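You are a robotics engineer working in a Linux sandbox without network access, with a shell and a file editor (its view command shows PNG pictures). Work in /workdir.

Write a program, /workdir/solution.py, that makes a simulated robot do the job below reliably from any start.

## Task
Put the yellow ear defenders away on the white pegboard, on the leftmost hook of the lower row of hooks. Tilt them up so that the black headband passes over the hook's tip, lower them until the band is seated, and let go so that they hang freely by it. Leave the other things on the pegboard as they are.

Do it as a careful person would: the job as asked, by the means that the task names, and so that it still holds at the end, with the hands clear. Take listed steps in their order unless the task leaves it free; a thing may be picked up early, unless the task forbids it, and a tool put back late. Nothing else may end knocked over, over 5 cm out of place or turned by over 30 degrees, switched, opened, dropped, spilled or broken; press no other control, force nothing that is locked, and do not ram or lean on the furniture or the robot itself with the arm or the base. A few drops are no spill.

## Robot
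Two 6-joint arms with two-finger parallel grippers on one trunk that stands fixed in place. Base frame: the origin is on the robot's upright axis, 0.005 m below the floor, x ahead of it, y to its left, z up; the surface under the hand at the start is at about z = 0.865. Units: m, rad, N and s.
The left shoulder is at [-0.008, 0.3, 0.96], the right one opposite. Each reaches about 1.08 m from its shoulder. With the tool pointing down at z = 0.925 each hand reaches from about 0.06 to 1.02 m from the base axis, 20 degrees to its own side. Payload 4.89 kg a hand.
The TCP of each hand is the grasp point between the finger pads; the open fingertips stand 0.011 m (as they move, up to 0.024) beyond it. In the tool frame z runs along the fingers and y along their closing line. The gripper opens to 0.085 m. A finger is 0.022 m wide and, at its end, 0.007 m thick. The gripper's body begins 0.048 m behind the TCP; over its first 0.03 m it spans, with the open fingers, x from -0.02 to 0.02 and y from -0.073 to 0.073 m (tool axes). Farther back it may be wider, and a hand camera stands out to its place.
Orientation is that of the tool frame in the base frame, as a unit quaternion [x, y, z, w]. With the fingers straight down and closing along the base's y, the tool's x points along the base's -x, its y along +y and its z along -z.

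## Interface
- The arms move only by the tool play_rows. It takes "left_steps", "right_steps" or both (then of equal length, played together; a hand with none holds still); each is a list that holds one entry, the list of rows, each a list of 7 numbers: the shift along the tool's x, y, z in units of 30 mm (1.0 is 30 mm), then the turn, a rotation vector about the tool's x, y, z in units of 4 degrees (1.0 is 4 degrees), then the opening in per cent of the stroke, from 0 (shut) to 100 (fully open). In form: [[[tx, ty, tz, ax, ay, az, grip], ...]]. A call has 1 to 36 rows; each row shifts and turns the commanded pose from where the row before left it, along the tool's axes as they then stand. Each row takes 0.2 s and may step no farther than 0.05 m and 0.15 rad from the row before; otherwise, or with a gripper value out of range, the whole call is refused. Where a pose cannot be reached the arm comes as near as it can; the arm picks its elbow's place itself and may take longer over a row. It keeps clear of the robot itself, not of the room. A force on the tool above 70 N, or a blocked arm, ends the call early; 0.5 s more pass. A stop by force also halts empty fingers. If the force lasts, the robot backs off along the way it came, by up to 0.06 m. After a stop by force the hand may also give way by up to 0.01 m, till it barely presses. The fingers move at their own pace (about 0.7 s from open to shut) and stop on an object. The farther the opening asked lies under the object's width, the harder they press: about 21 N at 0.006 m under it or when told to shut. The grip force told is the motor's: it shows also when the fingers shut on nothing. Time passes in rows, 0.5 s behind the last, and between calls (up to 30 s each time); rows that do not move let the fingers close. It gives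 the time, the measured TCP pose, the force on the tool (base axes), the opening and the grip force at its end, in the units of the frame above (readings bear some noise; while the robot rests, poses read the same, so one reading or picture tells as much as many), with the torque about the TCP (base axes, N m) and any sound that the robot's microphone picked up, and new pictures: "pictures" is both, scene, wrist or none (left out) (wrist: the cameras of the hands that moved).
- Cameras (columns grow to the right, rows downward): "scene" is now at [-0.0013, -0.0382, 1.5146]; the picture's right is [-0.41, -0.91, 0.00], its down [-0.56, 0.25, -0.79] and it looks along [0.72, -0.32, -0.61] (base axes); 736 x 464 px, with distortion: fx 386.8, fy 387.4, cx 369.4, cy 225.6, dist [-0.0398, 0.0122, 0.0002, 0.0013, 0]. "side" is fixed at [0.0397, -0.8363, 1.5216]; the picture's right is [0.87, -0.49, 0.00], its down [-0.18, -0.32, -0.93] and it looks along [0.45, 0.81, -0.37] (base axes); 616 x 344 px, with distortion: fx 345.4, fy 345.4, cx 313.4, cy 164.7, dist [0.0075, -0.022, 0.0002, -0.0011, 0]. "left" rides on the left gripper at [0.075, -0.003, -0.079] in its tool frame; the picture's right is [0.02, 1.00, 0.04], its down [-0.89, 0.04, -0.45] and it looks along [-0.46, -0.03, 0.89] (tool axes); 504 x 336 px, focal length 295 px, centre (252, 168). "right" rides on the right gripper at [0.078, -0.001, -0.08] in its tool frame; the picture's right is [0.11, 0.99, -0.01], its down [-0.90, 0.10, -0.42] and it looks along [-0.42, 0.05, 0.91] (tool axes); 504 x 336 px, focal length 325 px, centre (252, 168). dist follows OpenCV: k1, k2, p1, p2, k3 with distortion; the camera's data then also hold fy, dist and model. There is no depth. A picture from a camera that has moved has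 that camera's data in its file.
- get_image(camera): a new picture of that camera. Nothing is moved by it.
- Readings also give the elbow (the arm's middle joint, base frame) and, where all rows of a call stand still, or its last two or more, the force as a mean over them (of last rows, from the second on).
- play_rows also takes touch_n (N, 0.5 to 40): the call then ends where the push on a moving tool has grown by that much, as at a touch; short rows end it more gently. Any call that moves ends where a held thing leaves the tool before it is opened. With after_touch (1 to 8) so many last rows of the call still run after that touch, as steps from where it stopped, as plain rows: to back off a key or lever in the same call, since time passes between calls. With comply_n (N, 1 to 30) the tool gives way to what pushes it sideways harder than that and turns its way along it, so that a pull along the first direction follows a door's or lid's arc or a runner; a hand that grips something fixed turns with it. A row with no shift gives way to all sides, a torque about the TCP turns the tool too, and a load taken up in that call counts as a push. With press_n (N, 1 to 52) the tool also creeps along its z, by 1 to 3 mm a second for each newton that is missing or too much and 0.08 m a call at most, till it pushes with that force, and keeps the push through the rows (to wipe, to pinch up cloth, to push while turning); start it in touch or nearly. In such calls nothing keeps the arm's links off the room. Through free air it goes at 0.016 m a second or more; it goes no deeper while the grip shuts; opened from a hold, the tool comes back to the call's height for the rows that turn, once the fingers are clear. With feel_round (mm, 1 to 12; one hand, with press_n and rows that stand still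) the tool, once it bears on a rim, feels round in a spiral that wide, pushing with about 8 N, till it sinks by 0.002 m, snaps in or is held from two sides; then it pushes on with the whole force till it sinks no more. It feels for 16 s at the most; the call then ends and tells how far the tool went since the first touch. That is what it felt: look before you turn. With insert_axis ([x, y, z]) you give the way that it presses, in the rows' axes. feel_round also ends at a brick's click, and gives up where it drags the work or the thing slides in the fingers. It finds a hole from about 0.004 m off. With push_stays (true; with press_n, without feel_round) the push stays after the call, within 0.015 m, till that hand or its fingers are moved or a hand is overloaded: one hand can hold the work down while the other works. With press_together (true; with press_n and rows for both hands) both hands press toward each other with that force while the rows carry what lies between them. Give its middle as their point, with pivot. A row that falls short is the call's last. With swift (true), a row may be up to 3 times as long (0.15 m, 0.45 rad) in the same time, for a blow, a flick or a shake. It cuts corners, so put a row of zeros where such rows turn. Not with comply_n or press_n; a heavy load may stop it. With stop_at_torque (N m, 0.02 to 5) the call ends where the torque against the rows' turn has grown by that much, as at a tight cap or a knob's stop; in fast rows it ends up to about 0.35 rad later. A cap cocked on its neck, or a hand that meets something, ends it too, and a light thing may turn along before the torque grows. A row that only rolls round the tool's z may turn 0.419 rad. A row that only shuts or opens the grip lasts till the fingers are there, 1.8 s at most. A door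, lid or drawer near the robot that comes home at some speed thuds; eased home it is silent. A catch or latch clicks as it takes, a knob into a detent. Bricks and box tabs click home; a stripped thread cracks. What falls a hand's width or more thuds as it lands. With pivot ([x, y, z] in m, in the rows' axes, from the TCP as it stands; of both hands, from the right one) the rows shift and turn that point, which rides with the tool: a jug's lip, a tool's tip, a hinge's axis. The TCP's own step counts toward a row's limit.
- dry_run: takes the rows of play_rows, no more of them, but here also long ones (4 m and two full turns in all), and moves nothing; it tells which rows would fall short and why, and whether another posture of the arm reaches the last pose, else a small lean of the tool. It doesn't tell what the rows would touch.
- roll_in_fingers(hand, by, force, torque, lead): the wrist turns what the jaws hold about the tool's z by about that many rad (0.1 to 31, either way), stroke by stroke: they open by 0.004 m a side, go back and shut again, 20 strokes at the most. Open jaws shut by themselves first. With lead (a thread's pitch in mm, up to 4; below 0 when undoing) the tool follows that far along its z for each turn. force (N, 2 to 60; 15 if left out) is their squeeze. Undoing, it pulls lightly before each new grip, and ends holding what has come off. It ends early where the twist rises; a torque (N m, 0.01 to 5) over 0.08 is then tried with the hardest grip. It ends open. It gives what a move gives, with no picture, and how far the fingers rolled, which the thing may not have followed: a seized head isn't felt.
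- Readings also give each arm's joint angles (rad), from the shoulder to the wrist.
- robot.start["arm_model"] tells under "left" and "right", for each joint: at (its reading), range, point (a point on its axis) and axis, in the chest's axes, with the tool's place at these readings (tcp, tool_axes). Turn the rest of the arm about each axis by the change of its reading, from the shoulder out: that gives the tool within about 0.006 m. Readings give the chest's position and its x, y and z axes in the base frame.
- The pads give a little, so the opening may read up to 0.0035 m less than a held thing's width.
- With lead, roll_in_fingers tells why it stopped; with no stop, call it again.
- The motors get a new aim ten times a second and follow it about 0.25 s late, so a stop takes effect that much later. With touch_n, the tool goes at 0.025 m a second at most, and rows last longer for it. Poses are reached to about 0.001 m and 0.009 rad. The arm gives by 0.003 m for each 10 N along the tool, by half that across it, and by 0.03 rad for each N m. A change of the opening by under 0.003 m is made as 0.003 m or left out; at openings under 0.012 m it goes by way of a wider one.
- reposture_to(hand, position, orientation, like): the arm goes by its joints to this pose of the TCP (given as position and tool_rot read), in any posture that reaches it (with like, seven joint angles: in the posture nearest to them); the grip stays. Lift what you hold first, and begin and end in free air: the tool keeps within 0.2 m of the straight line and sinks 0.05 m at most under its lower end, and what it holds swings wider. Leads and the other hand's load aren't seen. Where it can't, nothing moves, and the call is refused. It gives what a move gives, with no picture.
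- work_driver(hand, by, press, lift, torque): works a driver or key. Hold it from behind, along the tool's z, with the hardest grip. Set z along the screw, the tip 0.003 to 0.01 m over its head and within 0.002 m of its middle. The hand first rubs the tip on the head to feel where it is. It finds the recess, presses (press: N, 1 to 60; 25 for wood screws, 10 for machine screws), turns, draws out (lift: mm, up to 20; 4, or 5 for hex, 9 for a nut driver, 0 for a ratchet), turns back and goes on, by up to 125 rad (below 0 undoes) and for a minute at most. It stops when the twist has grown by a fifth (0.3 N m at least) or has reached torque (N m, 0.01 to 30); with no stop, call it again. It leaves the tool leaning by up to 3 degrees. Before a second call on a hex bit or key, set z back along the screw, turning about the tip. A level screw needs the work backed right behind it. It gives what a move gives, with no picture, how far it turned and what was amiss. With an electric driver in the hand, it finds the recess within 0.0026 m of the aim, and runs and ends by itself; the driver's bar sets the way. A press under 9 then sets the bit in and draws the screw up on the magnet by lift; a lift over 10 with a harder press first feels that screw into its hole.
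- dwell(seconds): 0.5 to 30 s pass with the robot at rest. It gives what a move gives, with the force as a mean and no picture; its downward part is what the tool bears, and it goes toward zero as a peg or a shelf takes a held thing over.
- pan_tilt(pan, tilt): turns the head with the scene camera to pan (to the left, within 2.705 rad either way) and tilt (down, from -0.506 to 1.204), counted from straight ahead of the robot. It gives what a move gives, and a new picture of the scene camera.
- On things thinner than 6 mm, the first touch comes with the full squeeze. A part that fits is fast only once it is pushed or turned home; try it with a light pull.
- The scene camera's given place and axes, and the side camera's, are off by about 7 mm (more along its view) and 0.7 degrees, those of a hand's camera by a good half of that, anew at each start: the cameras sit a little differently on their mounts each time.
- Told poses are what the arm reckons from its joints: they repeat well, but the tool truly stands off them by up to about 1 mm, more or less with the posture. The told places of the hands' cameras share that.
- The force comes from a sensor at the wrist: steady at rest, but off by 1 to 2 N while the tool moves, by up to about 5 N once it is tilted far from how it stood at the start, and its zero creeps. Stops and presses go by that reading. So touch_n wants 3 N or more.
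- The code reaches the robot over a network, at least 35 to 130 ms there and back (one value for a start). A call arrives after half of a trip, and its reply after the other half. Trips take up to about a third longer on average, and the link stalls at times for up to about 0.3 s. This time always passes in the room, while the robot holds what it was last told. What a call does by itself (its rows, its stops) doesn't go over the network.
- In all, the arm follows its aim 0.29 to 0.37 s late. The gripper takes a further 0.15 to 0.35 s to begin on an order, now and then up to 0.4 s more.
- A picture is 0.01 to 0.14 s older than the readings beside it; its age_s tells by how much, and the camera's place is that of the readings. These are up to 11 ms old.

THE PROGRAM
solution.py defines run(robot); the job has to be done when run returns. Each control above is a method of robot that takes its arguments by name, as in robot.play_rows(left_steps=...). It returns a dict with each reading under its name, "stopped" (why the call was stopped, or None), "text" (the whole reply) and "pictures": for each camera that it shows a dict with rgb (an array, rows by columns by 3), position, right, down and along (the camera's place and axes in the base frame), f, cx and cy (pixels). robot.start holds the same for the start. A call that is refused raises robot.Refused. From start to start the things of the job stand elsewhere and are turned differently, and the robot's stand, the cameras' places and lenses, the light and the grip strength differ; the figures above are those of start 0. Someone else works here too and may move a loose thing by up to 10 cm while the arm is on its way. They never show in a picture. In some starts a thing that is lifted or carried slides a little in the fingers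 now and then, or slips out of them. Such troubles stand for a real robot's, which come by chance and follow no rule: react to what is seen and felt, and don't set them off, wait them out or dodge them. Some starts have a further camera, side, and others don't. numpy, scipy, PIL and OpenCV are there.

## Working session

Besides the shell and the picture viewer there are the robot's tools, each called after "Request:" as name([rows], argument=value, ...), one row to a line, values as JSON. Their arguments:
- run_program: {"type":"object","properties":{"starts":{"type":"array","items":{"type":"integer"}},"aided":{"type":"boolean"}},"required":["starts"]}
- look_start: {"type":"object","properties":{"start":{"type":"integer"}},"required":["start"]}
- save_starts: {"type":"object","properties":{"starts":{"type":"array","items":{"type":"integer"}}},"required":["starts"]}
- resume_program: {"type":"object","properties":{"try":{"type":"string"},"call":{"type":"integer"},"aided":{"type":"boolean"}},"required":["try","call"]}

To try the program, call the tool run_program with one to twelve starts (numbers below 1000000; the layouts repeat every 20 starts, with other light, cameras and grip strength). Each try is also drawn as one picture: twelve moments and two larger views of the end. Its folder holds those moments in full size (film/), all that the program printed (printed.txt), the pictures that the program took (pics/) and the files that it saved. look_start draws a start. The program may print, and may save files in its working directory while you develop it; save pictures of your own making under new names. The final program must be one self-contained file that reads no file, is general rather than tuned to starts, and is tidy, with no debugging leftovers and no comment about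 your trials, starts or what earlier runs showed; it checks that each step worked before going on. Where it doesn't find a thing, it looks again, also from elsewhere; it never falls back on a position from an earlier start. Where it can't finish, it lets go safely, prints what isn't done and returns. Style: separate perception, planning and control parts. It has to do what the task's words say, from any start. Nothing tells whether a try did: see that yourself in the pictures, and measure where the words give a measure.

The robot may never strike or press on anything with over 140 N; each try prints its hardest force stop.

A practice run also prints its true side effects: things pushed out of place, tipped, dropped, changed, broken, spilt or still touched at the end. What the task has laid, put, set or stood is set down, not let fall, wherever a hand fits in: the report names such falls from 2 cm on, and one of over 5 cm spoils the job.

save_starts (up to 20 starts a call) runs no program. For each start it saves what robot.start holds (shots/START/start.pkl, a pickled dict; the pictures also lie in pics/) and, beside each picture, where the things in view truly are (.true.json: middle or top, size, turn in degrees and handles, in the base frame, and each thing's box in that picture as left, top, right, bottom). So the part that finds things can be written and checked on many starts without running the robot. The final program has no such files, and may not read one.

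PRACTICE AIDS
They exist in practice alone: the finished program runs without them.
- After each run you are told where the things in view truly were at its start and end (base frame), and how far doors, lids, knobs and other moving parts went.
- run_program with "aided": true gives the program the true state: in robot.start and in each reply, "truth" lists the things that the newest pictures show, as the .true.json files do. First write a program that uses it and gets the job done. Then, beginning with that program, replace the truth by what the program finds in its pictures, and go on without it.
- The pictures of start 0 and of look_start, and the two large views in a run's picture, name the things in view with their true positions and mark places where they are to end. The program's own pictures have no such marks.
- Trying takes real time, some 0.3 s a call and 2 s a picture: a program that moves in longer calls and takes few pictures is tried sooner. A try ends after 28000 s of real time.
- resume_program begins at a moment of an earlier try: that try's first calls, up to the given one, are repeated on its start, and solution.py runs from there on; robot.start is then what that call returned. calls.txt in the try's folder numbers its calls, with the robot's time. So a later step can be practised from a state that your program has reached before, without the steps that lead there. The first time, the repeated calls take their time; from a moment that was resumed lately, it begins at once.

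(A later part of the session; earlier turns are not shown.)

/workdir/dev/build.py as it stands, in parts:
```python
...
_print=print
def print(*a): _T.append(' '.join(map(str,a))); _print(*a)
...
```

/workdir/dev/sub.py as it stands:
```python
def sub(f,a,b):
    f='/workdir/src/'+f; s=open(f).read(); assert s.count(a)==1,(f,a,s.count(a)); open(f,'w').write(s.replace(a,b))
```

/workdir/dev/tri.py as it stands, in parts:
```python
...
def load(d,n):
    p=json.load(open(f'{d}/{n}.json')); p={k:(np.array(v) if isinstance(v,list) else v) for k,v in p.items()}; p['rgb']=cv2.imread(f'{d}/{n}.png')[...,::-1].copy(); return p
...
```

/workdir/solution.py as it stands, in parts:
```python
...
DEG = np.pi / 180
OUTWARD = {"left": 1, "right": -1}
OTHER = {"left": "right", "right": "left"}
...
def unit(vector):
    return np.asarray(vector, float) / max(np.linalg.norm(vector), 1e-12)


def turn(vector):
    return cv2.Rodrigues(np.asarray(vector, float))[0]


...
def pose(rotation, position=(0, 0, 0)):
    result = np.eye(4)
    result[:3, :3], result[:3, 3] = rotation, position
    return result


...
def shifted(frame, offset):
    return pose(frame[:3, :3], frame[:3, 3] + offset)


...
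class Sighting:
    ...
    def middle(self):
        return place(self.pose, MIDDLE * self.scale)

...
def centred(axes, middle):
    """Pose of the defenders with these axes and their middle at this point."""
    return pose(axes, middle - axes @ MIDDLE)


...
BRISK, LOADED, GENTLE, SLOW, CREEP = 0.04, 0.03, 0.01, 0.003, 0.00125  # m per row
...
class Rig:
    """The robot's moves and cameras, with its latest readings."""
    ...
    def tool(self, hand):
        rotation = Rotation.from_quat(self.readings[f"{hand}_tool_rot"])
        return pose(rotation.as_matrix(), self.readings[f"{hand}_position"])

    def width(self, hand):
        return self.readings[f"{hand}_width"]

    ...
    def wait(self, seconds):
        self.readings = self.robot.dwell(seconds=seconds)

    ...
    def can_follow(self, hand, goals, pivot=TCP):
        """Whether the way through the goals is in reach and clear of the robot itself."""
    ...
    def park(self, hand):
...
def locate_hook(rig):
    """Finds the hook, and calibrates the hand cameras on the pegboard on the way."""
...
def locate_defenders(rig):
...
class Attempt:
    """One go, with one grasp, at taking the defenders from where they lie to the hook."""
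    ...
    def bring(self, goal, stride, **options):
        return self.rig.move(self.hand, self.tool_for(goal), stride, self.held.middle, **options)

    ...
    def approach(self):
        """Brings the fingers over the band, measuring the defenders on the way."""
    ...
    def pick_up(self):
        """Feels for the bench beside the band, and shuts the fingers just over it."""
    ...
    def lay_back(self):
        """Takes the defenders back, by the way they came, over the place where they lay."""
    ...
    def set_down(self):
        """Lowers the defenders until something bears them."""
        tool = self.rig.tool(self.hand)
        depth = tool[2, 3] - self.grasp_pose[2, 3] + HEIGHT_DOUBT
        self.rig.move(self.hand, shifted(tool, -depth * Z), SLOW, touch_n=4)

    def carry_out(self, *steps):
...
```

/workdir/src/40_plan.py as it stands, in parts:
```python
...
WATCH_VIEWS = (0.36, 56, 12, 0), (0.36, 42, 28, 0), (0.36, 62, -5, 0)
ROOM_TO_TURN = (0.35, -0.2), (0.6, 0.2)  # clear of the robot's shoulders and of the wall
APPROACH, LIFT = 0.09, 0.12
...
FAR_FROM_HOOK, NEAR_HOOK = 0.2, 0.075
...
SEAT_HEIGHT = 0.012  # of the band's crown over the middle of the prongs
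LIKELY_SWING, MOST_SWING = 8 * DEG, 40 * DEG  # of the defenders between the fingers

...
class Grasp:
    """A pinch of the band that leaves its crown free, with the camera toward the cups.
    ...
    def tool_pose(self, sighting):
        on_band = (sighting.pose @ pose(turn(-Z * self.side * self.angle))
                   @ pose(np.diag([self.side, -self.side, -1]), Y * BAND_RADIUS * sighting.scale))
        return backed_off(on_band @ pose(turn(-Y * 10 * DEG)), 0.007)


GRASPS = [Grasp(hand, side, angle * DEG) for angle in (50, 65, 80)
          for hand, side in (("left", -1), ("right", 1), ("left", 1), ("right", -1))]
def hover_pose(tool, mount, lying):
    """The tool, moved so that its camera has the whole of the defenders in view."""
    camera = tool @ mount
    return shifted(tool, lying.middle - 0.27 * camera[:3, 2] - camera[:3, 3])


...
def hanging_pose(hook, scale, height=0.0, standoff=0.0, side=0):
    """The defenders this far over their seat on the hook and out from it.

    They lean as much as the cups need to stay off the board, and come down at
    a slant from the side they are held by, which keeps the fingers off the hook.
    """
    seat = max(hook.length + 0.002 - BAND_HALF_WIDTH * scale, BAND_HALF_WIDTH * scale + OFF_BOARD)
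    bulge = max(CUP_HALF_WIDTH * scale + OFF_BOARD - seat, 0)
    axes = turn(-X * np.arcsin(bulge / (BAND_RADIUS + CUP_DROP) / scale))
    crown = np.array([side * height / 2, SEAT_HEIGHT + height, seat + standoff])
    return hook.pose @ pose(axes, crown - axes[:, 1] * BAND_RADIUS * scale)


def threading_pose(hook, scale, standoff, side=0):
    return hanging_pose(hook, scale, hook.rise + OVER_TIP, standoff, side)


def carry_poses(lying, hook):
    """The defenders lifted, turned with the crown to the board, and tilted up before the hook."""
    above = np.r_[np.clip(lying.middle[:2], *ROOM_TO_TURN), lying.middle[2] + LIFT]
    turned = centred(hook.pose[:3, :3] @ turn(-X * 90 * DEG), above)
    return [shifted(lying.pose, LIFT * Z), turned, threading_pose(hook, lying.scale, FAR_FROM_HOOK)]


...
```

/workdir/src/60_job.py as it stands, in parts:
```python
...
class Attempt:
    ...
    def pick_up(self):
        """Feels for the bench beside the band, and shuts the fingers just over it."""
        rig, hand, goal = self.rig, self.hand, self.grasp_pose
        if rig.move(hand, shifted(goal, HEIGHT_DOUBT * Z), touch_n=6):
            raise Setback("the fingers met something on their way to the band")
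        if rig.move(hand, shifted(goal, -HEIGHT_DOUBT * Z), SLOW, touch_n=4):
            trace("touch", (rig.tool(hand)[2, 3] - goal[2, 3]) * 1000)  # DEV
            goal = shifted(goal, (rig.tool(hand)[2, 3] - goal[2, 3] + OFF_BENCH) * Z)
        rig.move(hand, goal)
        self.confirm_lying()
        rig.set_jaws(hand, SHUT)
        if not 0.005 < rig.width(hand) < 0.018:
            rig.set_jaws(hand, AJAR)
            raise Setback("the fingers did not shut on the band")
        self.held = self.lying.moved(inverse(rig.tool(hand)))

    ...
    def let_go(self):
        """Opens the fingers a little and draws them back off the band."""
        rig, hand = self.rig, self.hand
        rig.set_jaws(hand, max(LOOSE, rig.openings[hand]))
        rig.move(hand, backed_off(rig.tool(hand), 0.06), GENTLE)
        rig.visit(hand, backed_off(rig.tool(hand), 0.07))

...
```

```bash
cd /workdir/dev && python - <<'E'
from sub import sub
P='40_plan.py'
sub(P,'''    They lean as much as the cups need to stay off the board, and come down at
    a slant from the side they are held by, which keeps the fingers off the hook.''','''    They lean as much as the cups need to stay off the board. They come down at a slant,
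    from the front and from the side they are held by, to keep the fingers off the hook.''')
sub(P,'''    crown = np.array([side * height / 2, SEAT_HEIGHT + height, seat + standoff])
''','''    crown = [0, SEAT_HEIGHT, seat + standoff] + height * np.array([0.5 * side, 1, 0.35])
''')
E
cat > scan.py <<'E'

def _run(robot):
    rig=Rig(robot)
    for x in OUTWARD: rig.park(x)
    hook=locate_hook(rig)
    for h,side in ('left',-1),('right',1):
      lying=None
      for th in ANGLES:
        def rec():
            E=[x for x in robot.get_image(camera=h)['truth'] if 'ear' in x['name']][0]
            v=unit((np.array(E['handles'][0])-E['centre'])@(rig.tool(h)@a.held.pose)[:3,:3]); return np.array([np.arcsin(v[2]),np.arctan2(-v[0],v[1])])/DEG
        lying=lying or locate_defenders(rig); a=Attempt(rig,hook,lying,Grasp(h,side,th*DEG)); o=[]
        try:
            if not rig.can_follow(h,[hover_pose(a.grasp_pose,rig.mounts[h],lying),a.grasp_pose,*map(a.tool_for,carry_poses(lying,hook))],a.held.middle): _print('skip'); continue
            a.approach(); a.pick_up(); r0=rec(); o.append(round(rig.width(h)*1000,1)); lying=a.lying
            for g in carry_poses(a.lying,hook):
                a.bring(g,LOADED); r=rec(); o.append('%.0f/%.0f'%(r[0]-r0[0],r[1]))
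            a.lay_back(); a.set_down()
        except Setback as e: o.append(str(e)[:30]); lying=None; rig.wait(1)
        a.carry_out(a.let_go)
        if not lying: rig.park(h)
        _print(side,th,*o)
      rig.park(h)
E
cd ..; python dev/build.py && echo "ANGLES=[36,42,48,54,60,66,72,78,84,90]" >> solution.py && cat dev/scan.py >> solution.py
```

```text
(no output)
```

Request:
run_program(starts=[16,23,29], aided=true)

```text
start 16: the program ran to its end; ended at 956 s after 533 calls; force stops 0; side effects: none; picture: runs/020_start16/film.png
truly, at the start (base frame, m): ear defenders middle [0.306, 0.074, 0.892], turned -178.0 degrees; bottom left pegboard hook top [0.95, 0.04, 1.313], turned -86.0 degrees
truly, at the end (base frame, m): ear defenders middle [0.316, 0.034, 0.892], turned -159.0 degrees; bottom left pegboard hook top [0.95, 0.04, 1.313], turned -86.0 degrees
truly, parts that move: top right small parts cabinet drawer slides from 0 (shut) to 125 (open) mm: 0 at the start, 0 to 0 on the way, 0 at the end; parts scale tare button slides from 0 (shut) to 2 (open) mm: -0 at the start, -0 to -0 on the way, -0 at the end; second right small parts cabinet drawer slides from 0 (shut) to 125 (open) mm: 0 at the start, 0 to 0 on the way, 0 at the end; third right small parts cabinet drawer slides from 0 (shut) to 125 (open) mm: 0 at the start, 0 to 0 on the way, 0 at the end; first aid cabinet door turns from 0 (shut) to 105 (open) degrees: 0 at the start, 0 to 0 on the way, 0 at the end; top middle small parts cabinet drawer slides from 0 (shut) to 125 (open) mm: 0 at the start, 0 to 0 on the way, 0 at the end; second middle small parts cabinet drawer slides from 0 (shut) to 125 (open) mm: 0 at the start, 0 to 0 on the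 way, 0 at the end; bottom right small parts cabinet drawer slides from 0 (shut) to 125 (open) mm: 0 at the start, 0 to 0 on the way, 0 at the end
-1 36 11.2 1/-5 1/-5 1/-6
-1 42 11.2 1/0 2/1 1/0
-1 48 11.6 1/5 2/5 2/5
-1 54 12.5 6/7 6/7 5/7
-1 60 11.2 3/6 3/6 3/7
-1 66 11.6 2/3 1/3 2/2
-1 72 11.2 1/0 1/0 1/0
-1 78 10.8 1/-0 1/-1 1/-1
-1 84 9.9 0/0 1/0 1/1
-1 90 9.7 0/1 1/1 1/0
1 36 11.2 1/2 1/1 1/1
1 42 10.4 2/1 2/1 2/1
1 48 9.9 1/0 1/-0 1/-0
1 54 10.4 2/-1 2/-1 2/-1
1 60 10.4 2/-3 2/-4 2/-3
1 66 10.8 1/-2 2/-2 2/-2
1 72 10.8 1/0 1/1 1/1
1 78 10.4 1/2 1/2 2/3
1 84 10.4 1/0 0/0 0/0
1 90 9.9 1/-1 1/-1 0/-0

start 23: the program ran to its end; ended at 803 s after 484 calls; force stops 0; side effects: none; picture: runs/020_start23/film.png
truly, at the start (base frame, m): ear defenders middle [0.374, 0.004, 0.906], turned -145.0 degrees; bottom left pegboard hook top [0.937, 0.083, 1.327], turned -86.0 degrees
truly, at the end (base frame, m): ear defenders middle [0.483, -0.138, 0.908], turned -74.0 degrees; bottom left pegboard hook top [0.937, 0.083, 1.327], turned -86.0 degrees
truly, parts that move: parts scale tare button slides from 0 (shut) to 2 (open) mm: -0 at the start, -0 to -0 on the way, -0 at the end; top right small parts cabinet drawer slides from 0 (shut) to 125 (open) mm: 0 at the start, 0 to 0 on the way, 0 at the end; second right small parts cabinet drawer slides from 0 (shut) to 125 (open) mm: 0 at the start, 0 to 0 on the way, 0 at the end; first aid cabinet door turns from 0 (shut) to 105 (open) degrees: 0 at the start, 0 to 0 on the way, 0 at the end; top middle small parts cabinet drawer slides from 0 (shut) to 125 (open) mm: 0 at the start, 0 to 0 on the way, 0 at the end; third right small parts cabinet drawer slides from 0 (shut) to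 125 (open) mm: 0 at the start, 0 to 0 on the way, 0 at the end; second middle small parts cabinet drawer slides from 0 (shut) to 125 (open) mm: 0 at the start, 0 to 0 on the way, 0 at the end; bottom right small parts cabinet drawer slides from 0 (shut) to 125 (open) mm: 0 at the start, 0 to 0 on the way, 0 at the end
-1 36 11.3 1/-5 1/-5 2/-5 the ear defenders slipped out 
-1 42 11.3 4/-0 4/0 4/-0
-1 48 11.3 3/5 4/6 4/6
-1 54 12.9 4/8 the ear defenders slipped out 
-1 60 11.7 5/7 5/7 8/6
-1 66 11.7 4/6 3/5 8/4
-1 72 11.3 2/3 2/3 10/4
-1 78 10.9 0/-0 1/-1 5/-1
-1 84 10.1 1/0 1/1 0/0
-1 90 10.1 0/0 1/0 7/-0
1 36 the fingers did not shut on th
1 42 the fingers did not shut on th
1 48 the fingers did not shut on th
1 54 the fingers did not shut on th
1 60 the fingers did not shut on th
1 66 10.5 21/-6 22/-6 19/-3
1 72 the fingers did not shut on th
1 78 the fingers did not shut on th
1 84 10.5 1/-0 0/0 4/0
1 90 9.7 4/-1 4/-2 11/-0

start 29: the program crashed; ended at 576 s after 282 calls; force stops 0; side effects: none; picture: runs/020_start29/film.png
truly, at the start (base frame, m): ear defenders middle [0.353, -0.045, 0.893], turned 108.0 degrees; bottom left pegboard hook top [0.974, 0.03, 1.314], turned -87.0 degrees
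truly, at the end (base frame, m): ear defenders middle [0.193, -0.081, 0.108], turned 38.0 degrees; bottom left pegboard hook top [0.974, 0.03, 1.314], turned -87.0 degrees
truly, parts that move: parts scale tare button slides from 0 (shut) to 2 (open) mm: -0 at the start, -0 to -0 on the way, -0 at the end; top right small parts cabinet drawer slides from 0 (shut) to 125 (open) mm: 0 at the start, 0 to 0 on the way, 0 at the end; second right small parts cabinet drawer slides from 0 (shut) to 125 (open) mm: 0 at the start, 0 to 0 on the way, 0 at the end; first aid cabinet door turns from 0 (shut) to 105 (open) degrees: 0 at the start, 0 to 0 on the way, 0 at the end; top middle small parts cabinet drawer slides from 0 (shut) to 125 (open) mm: 0 at the start, 0 to 0 on the way, 0 at the end; third right small parts cabinet drawer slides from 0 (shut) to 125 (open) mm: 0 at the start, 0 to 0 on the way, 0 at the end; second middle small parts cabinet drawer slides from 0 (shut) to 125 (open) mm: 0 at the start, 0 to 0 on the way, 0 at the end; bottom right small parts cabinet drawer slides from 0 (shut) to 125 (open) mm: 0 at the start, 0 to 0 on the way, 0 at the end
-1 36 11.3 -0/-5 3/-5 3/-6
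-1 42 11.3 12/1 15/2 16/2
-1 48 11.3 25/9 19/8 19/8
-1 54 11.6 -0/8 -0/8 3/9
-1 60 11.6 5/8 6/7 9/7
-1 66 11.6 1/6 1/6 1/6
-1 72 11.3 1/3 1/3 8/2
-1 78 10.7 4/0 4/0 4/0
-1 84 10.4 2/1 5/0 8/0
-1 90 the ear defenders are not wher
Traceback (most recent call last):
  File "solution.py", line 1145, in run
    try: _run(r)
         ~~~~^^^
  File "solution.py", line 1160, in _run
    lying=lying or locate_defenders(rig); a=Attempt(rig,hook,lying,Grasp(h,side,th*DEG)); o=[]
                   ~~~~~~~~~~~~~~~~^^^^^
  File "solution.py", line 912, in locate_defenders
    raise Setback("the ear defenders were not found")
<run_path>.Setback: the ear defenders were not found
```

```bash
cd /workdir && grep -v "dry\|get_image" runs/020_start29/trace.txt | tail -52 | head -32 | cut -c1-135; python - <<'E'
import pickle
L=pickle.load(open('/workdir/runs/020_start29/log.pkl','rb'))
for i,(n,k,o) in enumerate(L):
    if i>200 and n in('get_image','pan_tilt'):
        E=[t for t in o['truth'] if 'ear' in t['name']]
        print(i,E and (E[0]['centre'],E[0]['yaw'],E[0]['tilt']),end='; ')
E
```

```text
touch -2.286
  [208] play_rows 407.0 left 1 [0.2741, -0.1019, 0.8771] F[-0.2, -0.1, 0.2] w0.0339 
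confirm (0.89, array([-0.3, -0.4, -0.2]))
  [210] play_rows 409.1 left 3 [0.2741, -0.102, 0.8773] F[0.2, 0.2, 0.9] w0.0107 
  [212] play_rows 410.8 left 4 [0.2734, -0.1016, 0.9973] F[-0.8, -0.3, -2.0] w0.0107 
  [214] play_rows 416.2 left 23 [0.3984, 0.0207, 1.0085] F[-0.4, -0.3, -2.0] w0.0107 
  [216] play_rows 420.6 left 17 [0.7503, 0.072, 1.3117] F[0.0, 0.2, -3.4] w0.0107 
  [218] play_rows 424.9 left 17 [0.399, 0.0188, 1.0057] F[0.2, -0.4, -1.9] w0.0104 
  [219] play_rows 430.4 left 24 [0.274, -0.1019, 0.9977] F[0.0, -0.3, -1.5] w0.0107 
  [220] play_rows 437.6 left 36 [0.274, -0.1028, 0.9053] F[-0.2, 0.0, -1.0] w0.0107 stopped in row 33 (left hand): the force on the too
  [221] play_rows 439.4 left 3 [0.2739, -0.1028, 0.9054] F[0.2, -0.1, 0.6] w0.0235 
  [222] play_rows 441.4 left 6 [0.2734, -0.1066, 0.9654] F[-0.3, -0.4, -0.1] w0.0235 
  [224] play_rows 442.6 left 2 [0.2732, -0.1114, 1.0351] F[-0.1, 0.1, 0.0] w0.0235 
  [226] play_rows 444.1 left 3 [0.2693, -0.0305, 1.0486] F[0.3, -0.2, 0.6] w0.0235 
confirm (0.89, array([ -3.5, -10.3,  -0.9]))
  [228] play_rows 445.8 left 4 [0.2671, -0.1129, 0.9689] F[-0.1, 0.0, -0.4] w0.0336 
confirm (0.81, array([0.3, 0.1, 0.1]))
lying [244.  -44.5 881. ] 1.007 0.847
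  [230] play_rows 449.9 left 2 [0.2714, -0.1091, 0.8912] F[0.5, 0.4, 1.0] w0.0336 
  [231] play_rows 452.4 left 9 [0.2716, -0.1094, 0.8758] F[-0.7, 0.7, 2.0] w0.0336 stopped in row 8 (left hand): the force on the tool 
touch -2.751
  [232] play_rows 453.4 left 1 [0.2705, -0.1085, 0.8768] F[0.1, -0.3, 0.0] w0.0336 
confirm (0.89, array([ 0.1, -0.4,  0.2]))
  [234] play_rows 455.5 left 3 [0.2705, -0.1086, 0.8769] F[0.3, -0.3, 0.2] w0.0104 
  [236] play_rows 457.3 left 5 [0.2703, -0.1078, 0.997] F[-0.1, -0.1, -1.7] w0.0104 
  [238] play_rows 463.0 left 24 [0.3921, 0.0101, 1.007] F[-0.4, -0.4, -2.1] w0.0104 
  [240] play_rows 467.2 left 17 [0.7491, 0.0752, 1.3065] F[-0.2, 0.1, -3.5] w0.0104 
  [242] play_rows 471.5 left 17 [0.3931, 0.0095, 1.0052] F[0.2, -0.2, -1.6] w0.0104 
  [243] play_rows 477.1 left 24 [0.2709, -0.1092, 0.9981] F[0.6, -0.3, -0.8] w0.0104 
  [244] play_rows 485.2 left 36 [0.2697, -0.1091, 0.8928] F[0.1, -0.1, -1.8] w0.0104 stopped in row 36 (left hand): the force on the to
  [245] play_rows 486.9 left 3 [0.2694, -0.109, 0.8932] F[-1.4, 0.2, 1.4] w0.0235 
  [246] play_rows 489.1 left 7 [0.2681, -0.1121, 0.9528] F[-0.4, -0.3, 0.1] w0.0235 
203 ([0.246, -0.036, 0.891], 155.0, 2); 205 ([0.246, -0.036, 0.891], 155.0, 2); 209 ([0.246, -0.036, 0.891], 155.0, 2); 211 ([0.247, -0.037, 0.891], 156.0, 2); 213 ([0.248, -0.035, 1.007], 155.0, 3); 215 ([0.35, -0.033, 1.008], -87.0, 15); 217 ([0.746, 0.021, 1.261], -88.0, 97); 227 ([0.242, -0.046, 0.89], 153.0, 4); 229 ([0.242, -0.046, 0.89], 153.0, 4); 233 ([0.242, -0.046, 0.89], 153.0, 4); 235 ([0.243, -0.047, 0.89], 154.0, 3); 237 ([0.243, -0.045, 1.008], 153.0, 2); 239 ([0.35, -0.044, 1.007], -87.0, 16); 241 ([0.751, 0.023, 1.261], -88.0, 101); 251 ([0.193, -0.081, 0.108], 39.0, 91); 259 ([0.193, -0.081, 0.108], 41.0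, 91); 260 ([0.193, -0.081, 0.108], 40.0, 91); 261 ([0.193, -0.081, 0.108], 37.0, 91); 262 ([0.193, -0.081, 0.108], 38.0, 91); 265 ([0.193, -0.081, 0.108], 39.0, 91); 270 ([0.193, -0.081, 0.108], 38.0, 91); 275 ([0.193, -0.081, 0.108], 38.0, 91); 280 ([0.194, -0.081, 0.108], 40.0, 91); 
```

```bash
cd /workdir && grep -v "dry\|get_image" runs/020_start23/trace.txt | grep -B3 "held thing" | cut -c1-135; python - <<'E'
import pickle,numpy as np
L=pickle.load(open('/workdir/runs/020_start23/log.pkl','rb'))
for i,(n,k,o) in enumerate(L):
    if n=='play_rows' and 'right_steps' in k and k['right_steps'][0][0]==[0]*7:
        T=L[i-1][2]['truth']; E=[t for t in T if 'ear' in t['name']][0]
        print(i,o['right_position'],o['right_width'],o['right_contact_force'],E['centre'],E['yaw'],E['tilt'],[(t['name'][-7:],t['centre']) for t in T if 'centre' in t and 'ear' not in t['name'] and np.linalg.norm(np.array(t['centre'])-o['right_position'])<0.1])
E
```

```text
  [42] play_rows 62.1 left 12 [0.4522, 0.0432, 1.0287] F[0.2, 0.0, -1.6] w0.0113 
  [44] play_rows 66.1 left 16 [0.7176, 0.1004, 1.3552] F[0.6, 1.9, -0.9] w0.0113 
  [46] play_rows 70.1 left 16 [0.4538, 0.0425, 1.0269] F[0.0, 0.1, -1.6] w0.0113 
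  [47] play_rows 73.0 left 12 [0.4469, -0.0434, 1.0133] F[-0.3, 0.2, -0.2] w0.0 stopped in row 12 (left hand): the held thing left the 
--
confirm (0.74, array([-0.3, -0.7, -0.8]))
  [115] play_rows 190.1 left 3 [0.4162, -0.0888, 0.892] F[0.2, 0.9, -0.1] w0.0129 
  [117] play_rows 191.9 left 5 [0.4162, -0.0886, 1.0123] F[0.1, -0.4, -2.7] w0.0117 
  [119] play_rows 194.6 left 10 [0.418, -0.0245, 1.0254] F[-0.1, -0.2, 0.9] w0.0 stopped in row 10 (left hand): the held thing left the
286 [0.5339, -0.1565, 0.8935] 0.0203 [-1.0, 0.8, 2.8] [0.448, -0.151, 0.909] -73.0 4 [('spanner', [0.533, -0.087, 0.869])]
305 [0.5323, -0.1604, 0.8927] 0.0222 [-0.7, 0.9, 1.0] [0.449, -0.151, 0.909] -73.0 4 [('spanner', [0.538, -0.087, 0.869])]
324 [0.5308, -0.1657, 0.8931] 0.0222 [-1.2, -0.1, 2.8] [0.449, -0.151, 0.909] -73.0 4 [('spanner', [0.538, -0.087, 0.869])]
343 [0.5279, -0.171, 0.8922] 0.0226 [-0.7, -0.1, 2.2] [0.449, -0.151, 0.909] -73.0 4 [('spanner', [0.541, -0.087, 0.869])]
362 [0.5243, -0.1751, 0.8917] 0.0226 [0.2, -0.1, 0.1] [0.45, -0.151, 0.909] -72.0 4 [('spanner', [0.546, -0.088, 0.869])]
381 [0.5212, -0.1788, 0.8912] 0.0105 [0.2, 0.0, 0.3] [0.45, -0.151, 0.909] -73.0 4 [('spanner', [0.546, -0.088, 0.869])]
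405 [0.5318, -0.1743, 0.8944] 0.0203 [0.1, -0.2, 0.5] [0.466, -0.142, 0.909] -73.0 3 [('spanner', [0.549, -0.085, 0.869])]
424 [0.529, -0.1763, 0.8905] 0.0195 [-0.2, -0.4, 0.4] [0.467, -0.142, 0.909] -73.0 3 [('spanner', [0.546, -0.088, 0.869])]
443 [0.5224, -0.1796, 0.9004] 0.0105 [-0.2, 0.3, -1.1] [0.467, -0.142, 0.909] -73.0 3 [('spanner', [0.546, -0.089, 0.869])]
468 [0.5219, -0.1822, 0.8904] 0.0097 [-0.6, 0.2, -0.3] [0.47, -0.143, 0.909] -73.0 3 [('spanner', [0.546, -0.089, 0.869])]
```

```bash
cd /workdir/dev && python - <<'E'
from sub import sub
P='40_plan.py'; J='60_job.py'
sub(J,'0.005 < rig.width(hand) < 0.018','0.007 < rig.width(hand) < 0.015')
sub(P,'''# clear of the robot's shoulders and of the wall''','''# clear of the bench's edge, the shoulders and the wall''')
sub(P,'''    turned = centred(hook.pose[:3, :3] @ turn(-X * 90 * DEG), above)
    return [shifted(lying.pose, LIFT * Z), turned, threading_pose(hook, lying.scale, FAR_FROM_HOOK)]
''','''    lifted = shifted(lying.pose, [max(above[0] - lying.middle[0], 0), 0, LIFT])
    turned = centred(hook.pose[:3, :3] @ turn(-X * 90 * DEG), above)
    return [lifted, turned, threading_pose(hook, lying.scale, FAR_FROM_HOOK)]
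''')
E
cat > scan.py <<'E'

def _run(robot):
    rig=Rig(robot); res={}
    for x in OUTWARD: rig.park(x)
    hook=locate_hook(rig); lying=None
    for th in ANGLES:
        def rec():
            E=[x for x in robot.get_image(camera=h)['truth'] if 'ear' in x['name']]
            if not E: return np.nan
            v=unit((np.array(E[0]['handles'][0])-E[0]['centre'])@(rig.tool(h)@a.held.pose)[:3,:3]); return np.arcsin(v[2])/DEG
        try: lying=lying or locate_defenders(rig)
        except Setback: break
        a=next(filter(Attempt.is_in_reach,(Attempt(rig,hook,lying,Grasp(h,side,th*DEG)) for h,side in (('left',-1),('right',1),('left',1)))),None); o=[]
        if not a: continue
        h=a.hand; rig.park(OTHER[h])
        try:
            a.approach(); a.pick_up(); r0=rec(); lying=a.lying; o=['']
            C=carry_poses(a.lying,hook)
            for g in C: a.bring(g,LOADED); o[0]+='.'
            o=['%.0f'%(rec()-r0)]; lying=Sighting(shifted(C[0],-LIFT*Z),lying.scale)
            a.lay_back(); a.set_down()
        except Setback as e: o.append('S' if 'slipped' in str(e) else '-'); lying=None; rig.wait(1)
        try: a.let_go()
        except Setback: pass
        if not lying: rig.park(h)
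        res.setdefault(th,[]).append(''.join(o))
    for th in res: _print(th,':',*res[th])
E
cd ..; python dev/build.py && echo "ANGLES=[44,70,84]*5" >> solution.py && cat dev/scan.py >> solution.py
```

```text
(no output)
```

Request:
run_program(starts=[0,2,20,23,24,31,32,14], aided=true)

```text
start 0: the program ran to its end; ended at 662 s after 345 calls; force stops 0; side effects: none; picture: runs/021_start0/film.png
truly, at the start (base frame, m): ear defenders middle [0.392, -0.265, 0.906], turned -14.0 degrees; bottom left pegboard hook top [0.918, 0.017, 1.327], turned -90.0 degrees
truly, at the end (base frame, m): ear defenders middle [0.503, -0.016, 0.908], turned 34.0 degrees; bottom left pegboard hook top [0.918, 0.017, 1.327], turned -90.0 degrees
truly, parts that move: parts scale tare button slides from 0 (shut) to 2 (open) mm: -0 at the start, -0 to -0 on the way, -0 at the end; top right small parts cabinet drawer slides from 0 (shut) to 125 (open) mm: 0 at the start, 0 to 0 on the way, 0 at the end; second right small parts cabinet drawer slides from 0 (shut) to 125 (open) mm: 0 at the start, 0 to 0 on the way, 0 at the end; first aid cabinet door turns from 0 (shut) to 105 (open) degrees: 0 at the start, 0 to 0 on the way, 0 at the end; top middle small parts cabinet drawer slides from 0 (shut) to 125 (open) mm: 0 at the start, 0 to 0 on the way, 0 at the end; third right small parts cabinet drawer slides from 0 (shut) to 125 (open) mm: 0 at the start, 0 to 0 on the way, 0 at the end; second middle small parts cabinet drawer slides from 0 (shut) to 125 (open) mm: 0 at the start, 0 to 0 on the way, 0 at the end; bottom right small parts cabinet drawer slides from 0 (shut) to 125 (open) mm: 0 at the start, 0 to 0 on the way, 0 at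 the end
44 : 19 16 6 13 14
70 : 12 S 9 13 21
84 : 32 6 5 13 -

start 2: the program ran to its end; ended at 688 s after 347 calls; force stops 0; side effects: none; picture: runs/021_start2/film.png
truly, at the start (base frame, m): ear defenders middle [0.347, 0.013, 0.911], turned 135.0 degrees; bottom left pegboard hook top [0.935, 0.036, 1.332], turned -88.0 degrees
truly, at the end (base frame, m): ear defenders middle [0.366, -0.266, 0.911], turned -151.0 degrees; bottom left pegboard hook top [0.935, 0.036, 1.332], turned -88.0 degrees; sanding block middle [0.502, -0.36, 0.885], turned 85.0 degrees; 13 mm spanner middle [0.531, -0.189, 0.873], turned 48.0 degrees; middle bench drawer middle [0.407, -0.342, 0.739], slid to 0.0 (shut 0.0, open 0.36); pine board middle [0.675, -0.417, 0.889], turned 105.0 degrees; bolt middle [0.734, -0.191, 0.878], turned 72.0 degrees; cross screwdriver middle [0.775, -0.349, 0.885], turned 94.0 degrees; nut middle [0.762, -0.117, 0.878], turned 123.0 degrees; copper pipe middle [0.668, 0.037, 0.88], turned 103.0 degrees; wire brush middle [0.575, -0.695, 0.884], turned 95.0 degrees; wooden putty spatula middle [0.597, 0.105, 0.871], turned 89.0 degrees
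truly, parts that move: parts scale tare button slides from 0 (shut) to 2 (open) mm: -0 at the start, -0 to -0 on the way, -0 at the end; top right small parts cabinet drawer slides from 0 (shut) to 125 (open) mm: 0 at the start, 0 to 0 on the way, 0 at the end; second right small parts cabinet drawer slides from 0 (shut) to 125 (open) mm: 0 at the start, 0 to 0 on the way, 0 at the end; first aid cabinet door turns from 0 (shut) to 105 (open) degrees: 0 at the start, 0 to 0 on the way, 0 at the end; top middle small parts cabinet drawer slides from 0 (shut) to 125 (open) mm: 0 at the start, 0 to 0 on the way, 0 at the end; third right small parts cabinet drawer slides from 0 (shut) to 125 (open) mm: 0 at the start, 0 to 0 on the way, 0 at the end; second middle small parts cabinet drawer slides from 0 (shut) to 125 (open) mm: 0 at the start, 0 to 0 on the way, 0 at the end; bottom right small parts cabinet drawer slides from 0 (shut) to 125 (open) mm: 0 at the start, 0 to 0 on the way, 0 at the end
44 : - 12 7 5 3
70 : 20 .S S 11 3
84 : 3 S 6 30 4

start 20: the program ran to its end; ended at 625 s after 342 calls; force stops 0; side effects: none; picture: runs/021_start20/film.png
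truly, at the start (base frame, m): ear defenders middle [0.392, -0.265, 0.906], turned -14.0 degrees; bottom left pegboard hook top [0.918, 0.017, 1.327], turned -90.0 degrees
truly, at the end (base frame, m): ear defenders middle [0.662, -0.064, 0.931], turned -90.0 degrees; bottom left pegboard hook top [0.918, 0.017, 1.327], turned -90.0 degrees; copper pipe middle [0.667, 0.021, 0.875], turned 90.0 degrees; parts scale tare button middle [0.747, 0.015, 0.884], slid to -0.0 (shut 0.0, open 0.002); washer middle [0.75, -0.076, 0.866], turned 94.0 degrees; wooden putty spatula middle [0.592, 0.14, 0.866], turned 102.0 degrees; flux brush middle [0.508, 0.099, 0.868], turned 116.0 degrees; 13 mm spanner middle [0.519, -0.144, 0.868], turned 81.0 degrees; bolt middle [0.677, -0.185, 0.874], turned 126.0 degrees; nut middle [0.721, -0.168, 0.869], turned 30.0 degrees; parts scale middle [0.834, 0.07, 0.874], turned -90.0 degrees; copper elbow middle [0.665, 0.231, 0.878], turned 110.0 degrees; steel parts dish middle [0.852, -0.121, 0.884], turned 90.0 degrees; cross screwdriver middle [0.747, -0.314, 0.88], turned 72.0 degrees; ratchet middle [0.934, -0.237, 1.234], turned 180.0 degrees; top right small parts cabinet drawer middle [0.885, 0.31, 1.111], slid to 0.0 (shut 0.0, open 0.125)
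truly, parts that move: parts scale tare button slides from 0 (shut) to 2 (open) mm: -0 at the start, -0 to -0 on the way, -0 at the end; top right small parts cabinet drawer slides from 0 (shut) to 125 (open) mm: 0 at the start, 0 to 0 on the way, 0 at the end; second right small parts cabinet drawer slides from 0 (shut) to 125 (open) mm: 0 at the start, 0 to 0 on the way, 0 at the end; first aid cabinet door turns from 0 (shut) to 105 (open) degrees: 0 at the start, 0 to 0 on the way, 0 at the end; top middle small parts cabinet drawer slides from 0 (shut) to 125 (open) mm: 0 at the start, 0 to 0 on the way, 0 at the end; third right small parts cabinet drawer slides from 0 (shut) to 125 (open) mm: 0 at the start, 0 to 0 on the way, 0 at the end; second middle small parts cabinet drawer slides from 0 (shut) to 125 (open) mm: 0 at the start, 0 to 0 on the way, 0 at the end; bottom right small parts cabinet drawer slides from 0 (shut) to 125 (open) mm: 0 at the start, 0 to 0 on the way, 0 at the end
44 : - - 1 1 14
70 : 4 5 1 ..S 4
84 : 48 35 4 S 4

start 23: the program ran to its end; ended at 617 s after 357 calls; force stops 0; side effects: none; picture: runs/021_start23/film.png
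truly, at the start (base frame, m): ear defenders middle [0.374, 0.004, 0.906], turned -145.0 degrees; bottom left pegboard hook top [0.937, 0.083, 1.327], turned -86.0 degrees
truly, at the end (base frame, m): ear defenders middle [0.495, -0.099, 0.906], turned -92.0 degrees; bottom left pegboard hook top [0.937, 0.083, 1.327], turned -86.0 degrees; 13 mm spanner middle [0.528, -0.095, 0.869], turned 101.0 degrees; copper pipe middle [0.654, 0.054, 0.876], turned 104.0 degrees; washer middle [0.736, -0.004, 0.867], turned -82.0 degrees; wooden putty spatula middle [0.601, 0.175, 0.867], turned 102.0 degrees; nut middle [0.768, -0.027, 0.869], turned 69.0 degrees; flux brush middle [0.561, 0.201, 0.869], turned 106.0 degrees; bolt middle [0.776, -0.093, 0.874], turned 99.0 degrees; parts scale tare button middle [0.773, 0.093, 0.884], slid to -0.0 (shut 0.0, open 0.002); right bench drawer middle [0.39, 0.135, 0.735], slid to 0.0 (shut 0.0, open 0.36); sanding block middle [0.517, -0.406, 0.88], turned 119.0 degrees; pine board middle [0.679, -0.385, 0.884], turned 94.0 degrees; steel parts dish middle [0.908, -0.059, 0.888], turned 63.0 degrees; cross screwdriver middle [0.79, -0.307, 0.882], turned 96.0 degrees; parts scale middle [0.86, 0.146, 0.874], turned -91.0 degrees
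truly, parts that move: parts scale tare button slides from 0 (shut) to 2 (open) mm: -0 at the start, -0 to -0 on the way, -0 at the end; top right small parts cabinet drawer slides from 0 (shut) to 125 (open) mm: 0 at the start, 0 to 0 on the way, 0 at the end; second right small parts cabinet drawer slides from 0 (shut) to 125 (open) mm: 0 at the start, 0 to 0 on the way, 0 at the end; first aid cabinet door turns from 0 (shut) to 105 (open) degrees: 0 at the start, 0 to 0 on the way, 0 at the end; top middle small parts cabinet drawer slides from 0 (shut) to 125 (open) mm: 0 at the start, 0 to 0 on the way, 0 at the end; third right small parts cabinet drawer slides from 0 (shut) to 125 (open) mm: 0 at the start, 0 to 0 on the way, 0 at the end; second middle small parts cabinet drawer slides from 0 (shut) to 125 (open) mm: 0 at the start, 0 to 0 on the way, 0 at the end; bottom right small parts cabinet drawer slides from 0 (shut) to 125 (open) mm: 0 at the start, 0 to 0 on the way, 0 at the end
44 : 12 10 19 14 4
70 : 8 8 10 1 7
84 : S S 6 7 4

start 24: the program ran to its end; ended at 675 s after 359 calls; force stops 0; side effects: flux brush tipped; flux brush was pushed out of place; picture: runs/021_start24/film.png
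truly, at the start (base frame, m): ear defenders middle [0.362, -0.062, 0.906], turned -2.0 degrees; bottom left pegboard hook top [0.969, 0.177, 1.327], turned -85.0 degrees
truly, at the end (base frame, m): ear defenders middle [0.573, 0.116, 0.909], turned -9.0 degrees; bottom left pegboard hook top [0.969, 0.177, 1.327], turned -85.0 degrees; flux brush middle [0.563, 0.198, 0.868], turned 83.0 degrees; wooden putty spatula middle [0.644, 0.244, 0.866], turned 94.0 degrees; 13 mm spanner middle [0.567, -0.021, 0.869], turned 90.0 degrees; copper pipe middle [0.712, 0.167, 0.876], turned 102.0 degrees; right bench drawer middle [0.421, 0.22, 0.735], slid to 0.0 (shut 0.0, open 0.36); copper elbow middle [0.696, 0.365, 0.878], turned 115.0 degrees; parts scale tare button middle [0.8, 0.159, 0.884], slid to -0.0 (shut 0.0, open 0.002); washer middle [0.787, 0.082, 0.866], turned 95.0 degrees; sponge middle [0.557, 0.463, 0.881]; nut middle [0.806, 0.056, 0.869], turned 119.0 degrees; bolt middle [0.757, -0.043, 0.874], turned 71.0 degrees; parts scale middle [0.88, 0.221, 0.874], turned -85.0 degrees; sanding block middle [0.566, -0.247, 0.88], turned 74.0 degrees
truly, parts that move: parts scale tare button slides from 0 (shut) to 2 (open) mm: -0 at the start, -0 to -0 on the way, -0 at the end; top right small parts cabinet drawer slides from 0 (shut) to 125 (open) mm: 0 at the start, 0 to 0 on the way, 0 at the end; second right small parts cabinet drawer slides from 0 (shut) to 125 (open) mm: 0 at the start, 0 to 0 on the way, 0 at the end; first aid cabinet door turns from 0 (shut) to 105 (open) degrees: 0 at the start, 0 to 0 on the way, 0 at the end; top middle small parts cabinet drawer slides from 0 (shut) to 125 (open) mm: 0 at the start, 0 to 0 on the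 way, 0 at the end; third right small parts cabinet drawer slides from 0 (shut) to 125 (open) mm: 0 at the start, 0 to 0 on the way, 0 at the end; second middle small parts cabinet drawer slides from 0 (shut) to 125 (open) mm: 0 at the start, 0 to 0 on the way, 0 at the end; bottom right small parts cabinet drawer slides from 0 (shut) to 125 (open) mm: 0 at the start, 0 to 0 on the way, 0 at the end
44 : 7 4 4 5 12
70 : - 5 7 8 17
84 : 1S 7 6 25 5

start 31: the program ran to its end; ended at 610 s after 353 calls; force stops 0; side effects: none; picture: runs/021_start31/film.png
truly, at the start (base frame, m): ear defenders middle [0.302, 0.103, 0.893], turned -117.0 degrees; bottom left pegboard hook top [0.94, 0.149, 1.314], turned -84.0 degrees
truly, at the end (base frame, m): ear defenders middle [0.447, -0.046, 0.894], turned -84.0 degrees; bottom left pegboard hook top [0.94, 0.149, 1.314], turned -84.0 degrees; 13 mm spanner middle [0.536, -0.02, 0.855], turned 136.0 degrees; wooden putty spatula middle [0.553, 0.162, 0.853], turned 87.0 degrees; copper pipe middle [0.64, 0.141, 0.863], turned 77.0 degrees; flux brush middle [0.515, 0.249, 0.856], turned 49.0 degrees; washer middle [0.711, 0.035, 0.853], turned -38.0 degrees; bolt middle [0.726, -0.07, 0.86], turned 141.0 degrees; sanding block middle [0.528, -0.271, 0.867], turned 131.0 degrees; nut middle [0.758, -0.042, 0.86], turned 154.0 degrees; parts scale tare button middle [0.78, 0.117, 0.871], slid to -0.0 (shut 0.0, open 0.002); right bench drawer middle [0.392, 0.188, 0.722], slid to 0.0 (shut 0.0, open 0.36)
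truly, parts that move: parts scale tare button slides from 0 (shut) to 2 (open) mm: -0 at the start, -0 to -0 on the way, -0 at the end; top right small parts cabinet drawer slides from 0 (shut) to 125 (open) mm: 0 at the start, 0 to 0 on the way, 0 at the end; second right small parts cabinet drawer slides from 0 (shut) to 125 (open) mm: 0 at the start, 0 to 0 on the way, 0 at the end; first aid cabinet door turns from 0 (shut) to 105 (open) degrees: 0 at the start, 0 to 0 on the way, 0 at the end; top middle small parts cabinet drawer slides from 0 (shut) to 125 (open) mm: 0 at the start, 0 to 0 on the way, 0 at the end; third right small parts cabinet drawer slides from 0 (shut) to 125 (open) mm: 0 at the start, 0 to 0 on the way, 0 at the end; second middle small parts cabinet drawer slides from 0 (shut) to 125 (open) mm: 0 at the start, 0 to 0 on the way, 0 at the end; bottom right small parts cabinet drawer slides from 0 (shut) to 125 (open) mm: 0 at the start, 0 to 0 on the way, 0 at the end
44 : 3 10 14S 0 1
70 : - 4 6 13 0
84 : -0 0 5 - 26

start 32: the program ran to its end; ended at 607 s after 302 calls; force stops 0; side effects: none; picture: runs/021_start32/film.png
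truly, at the start (base frame, m): ear defenders middle [0.393, -0.142, 0.893], turned 122.0 degrees; bottom left pegboard hook top [0.942, 0.038, 1.314], turned -89.0 degrees
truly, at the end (base frame, m): ear defenders middle [0.332, -0.343, 0.893], turned 172.0 degrees; bottom left pegboard hook top [0.942, 0.038, 1.314], turned -89.0 degrees
truly, parts that move: parts scale tare button slides from 0 (shut) to 2 (open) mm: -0 at the start, -0 to -0 on the way, -0 at the end; top right small parts cabinet drawer slides from 0 (shut) to 125 (open) mm: 0 at the start, 0 to 0 on the way, 0 at the end; second right small parts cabinet drawer slides from 0 (shut) to 125 (open) mm: 0 at the start, 0 to 0 on the way, 0 at the end; third right small parts cabinet drawer slides from 0 (shut) to 125 (open) mm: 0 at the start, 0 to 0 on the way, 0 at the end; first aid cabinet door turns from 0 (shut) to 105 (open) degrees: 0 at the start, 0 to 0 on the way, 0 at the end; top middle small parts cabinet drawer slides from 0 (shut) to 125 (open) mm: 0 at the start, 0 to 0 on the way, 0 at the end; second middle small parts cabinet drawer slides from 0 (shut) to 125 (open) mm: 0 at the start, 0 to 0 on the way, 0 at the end; bottom right small parts cabinet drawer slides from 0 (shut) to 125 (open) mm: 0 at the start, 0 to 0 on the way, 0 at the end
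44 : 18 14 - -
70 : 4 22 6 S 26S
84 : .S 38 S 4 -

start 14: the program ran to its end; ended at 738 s after 355 calls; force stops 0; side effects: none; picture: runs/021_start14/film.png
truly, at the start (base frame, m): ear defenders middle [0.358, -0.31, 0.896], turned 18.0 degrees; bottom left pegboard hook top [0.939, -0.036, 1.316], turned -94.0 degrees
truly, at the end (base frame, m): ear defenders middle [0.464, -0.156, 0.896], turned 22.0 degrees; bottom left pegboard hook top [0.939, -0.036, 1.316], turned -94.0 degrees; 13 mm spanner middle [0.532, -0.212, 0.858], turned 85.0 degrees; flux brush middle [0.541, 0.052, 0.858], turned 133.0 degrees; copper pipe middle [0.643, -0.002, 0.865], turned 77.0 degrees; washer middle [0.681, -0.082, 0.856], turned 56.0 degrees; wooden putty spatula middle [0.61, 0.066, 0.856], turned 83.0 degrees; sanding block middle [0.502, -0.462, 0.869], turned 98.0 degrees; middle bench drawer middle [0.376, -0.361, 0.724], slid to 0.0 (shut 0.0, open 0.36); right bench drawer middle [0.404, 0.089, 0.724], slid to 0.0 (shut 0.0, open 0.36); nut middle [0.75, -0.15, 0.858], turned 76.0 degrees; bolt middle [0.747, -0.247, 0.863], turned 44.0 degrees; pine board middle [0.644, -0.448, 0.873], turned 98.0 degrees
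truly, parts that move: parts scale tare button slides from 0 (shut) to 2 (open) mm: -0 at the start, -0 to -0 on the way, -0 at the end; top right small parts cabinet drawer slides from 0 (shut) to 125 (open) mm: 0 at the start, 0 to 0 on the way, 0 at the end; second right small parts cabinet drawer slides from 0 (shut) to 125 (open) mm: 0 at the start, 0 to 0 on the way, 0 at the end; first aid cabinet door turns from 0 (shut) to 105 (open) degrees: 0 at the start, 0 to 0 on the way, 0 at the end; top middle small parts cabinet drawer slides from 0 (shut) to 125 (open) mm: 0 at the start, 0 to 0 on the way, 0 at the end; third right small parts cabinet drawer slides from 0 (shut) to 125 (open) mm: 0 at the start, 0 to 0 on the way, 0 at the end; second middle small parts cabinet drawer slides from 0 (shut) to 125 (open) mm: 0 at the start, 0 to 0 on the way, 0 at the end; bottom right small parts cabinet drawer slides from 0 (shut) to 125 (open) mm: 0 at the start, 0 to 0 on the way, 0 at the end
44 : .S 15 21 3 2
70 : 1 4 - 1 10
84 : 5 2 10 4 4
```

```bash
cd /workdir/dev && python - <<'E'
from sub import sub
P='40_plan.py'; J='60_job.py'
sub(P,'(50, 65, 80)','(44, 62, 80)')
sub(P,'pose(turn(-Y * 10 * DEG)), 0.007)','pose(turn(-Y * LEAN)), 0.008)')
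sub(P,'''LIKELY_SWING, MOST_SWING''','''LEAN = 12 * DEG  # of the hand, away from the crown
LIKELY_SWING, MOST_SWING''')
E
cd ..; python dev/build.py; python -c "import solution"
```

```text
(no output)
```

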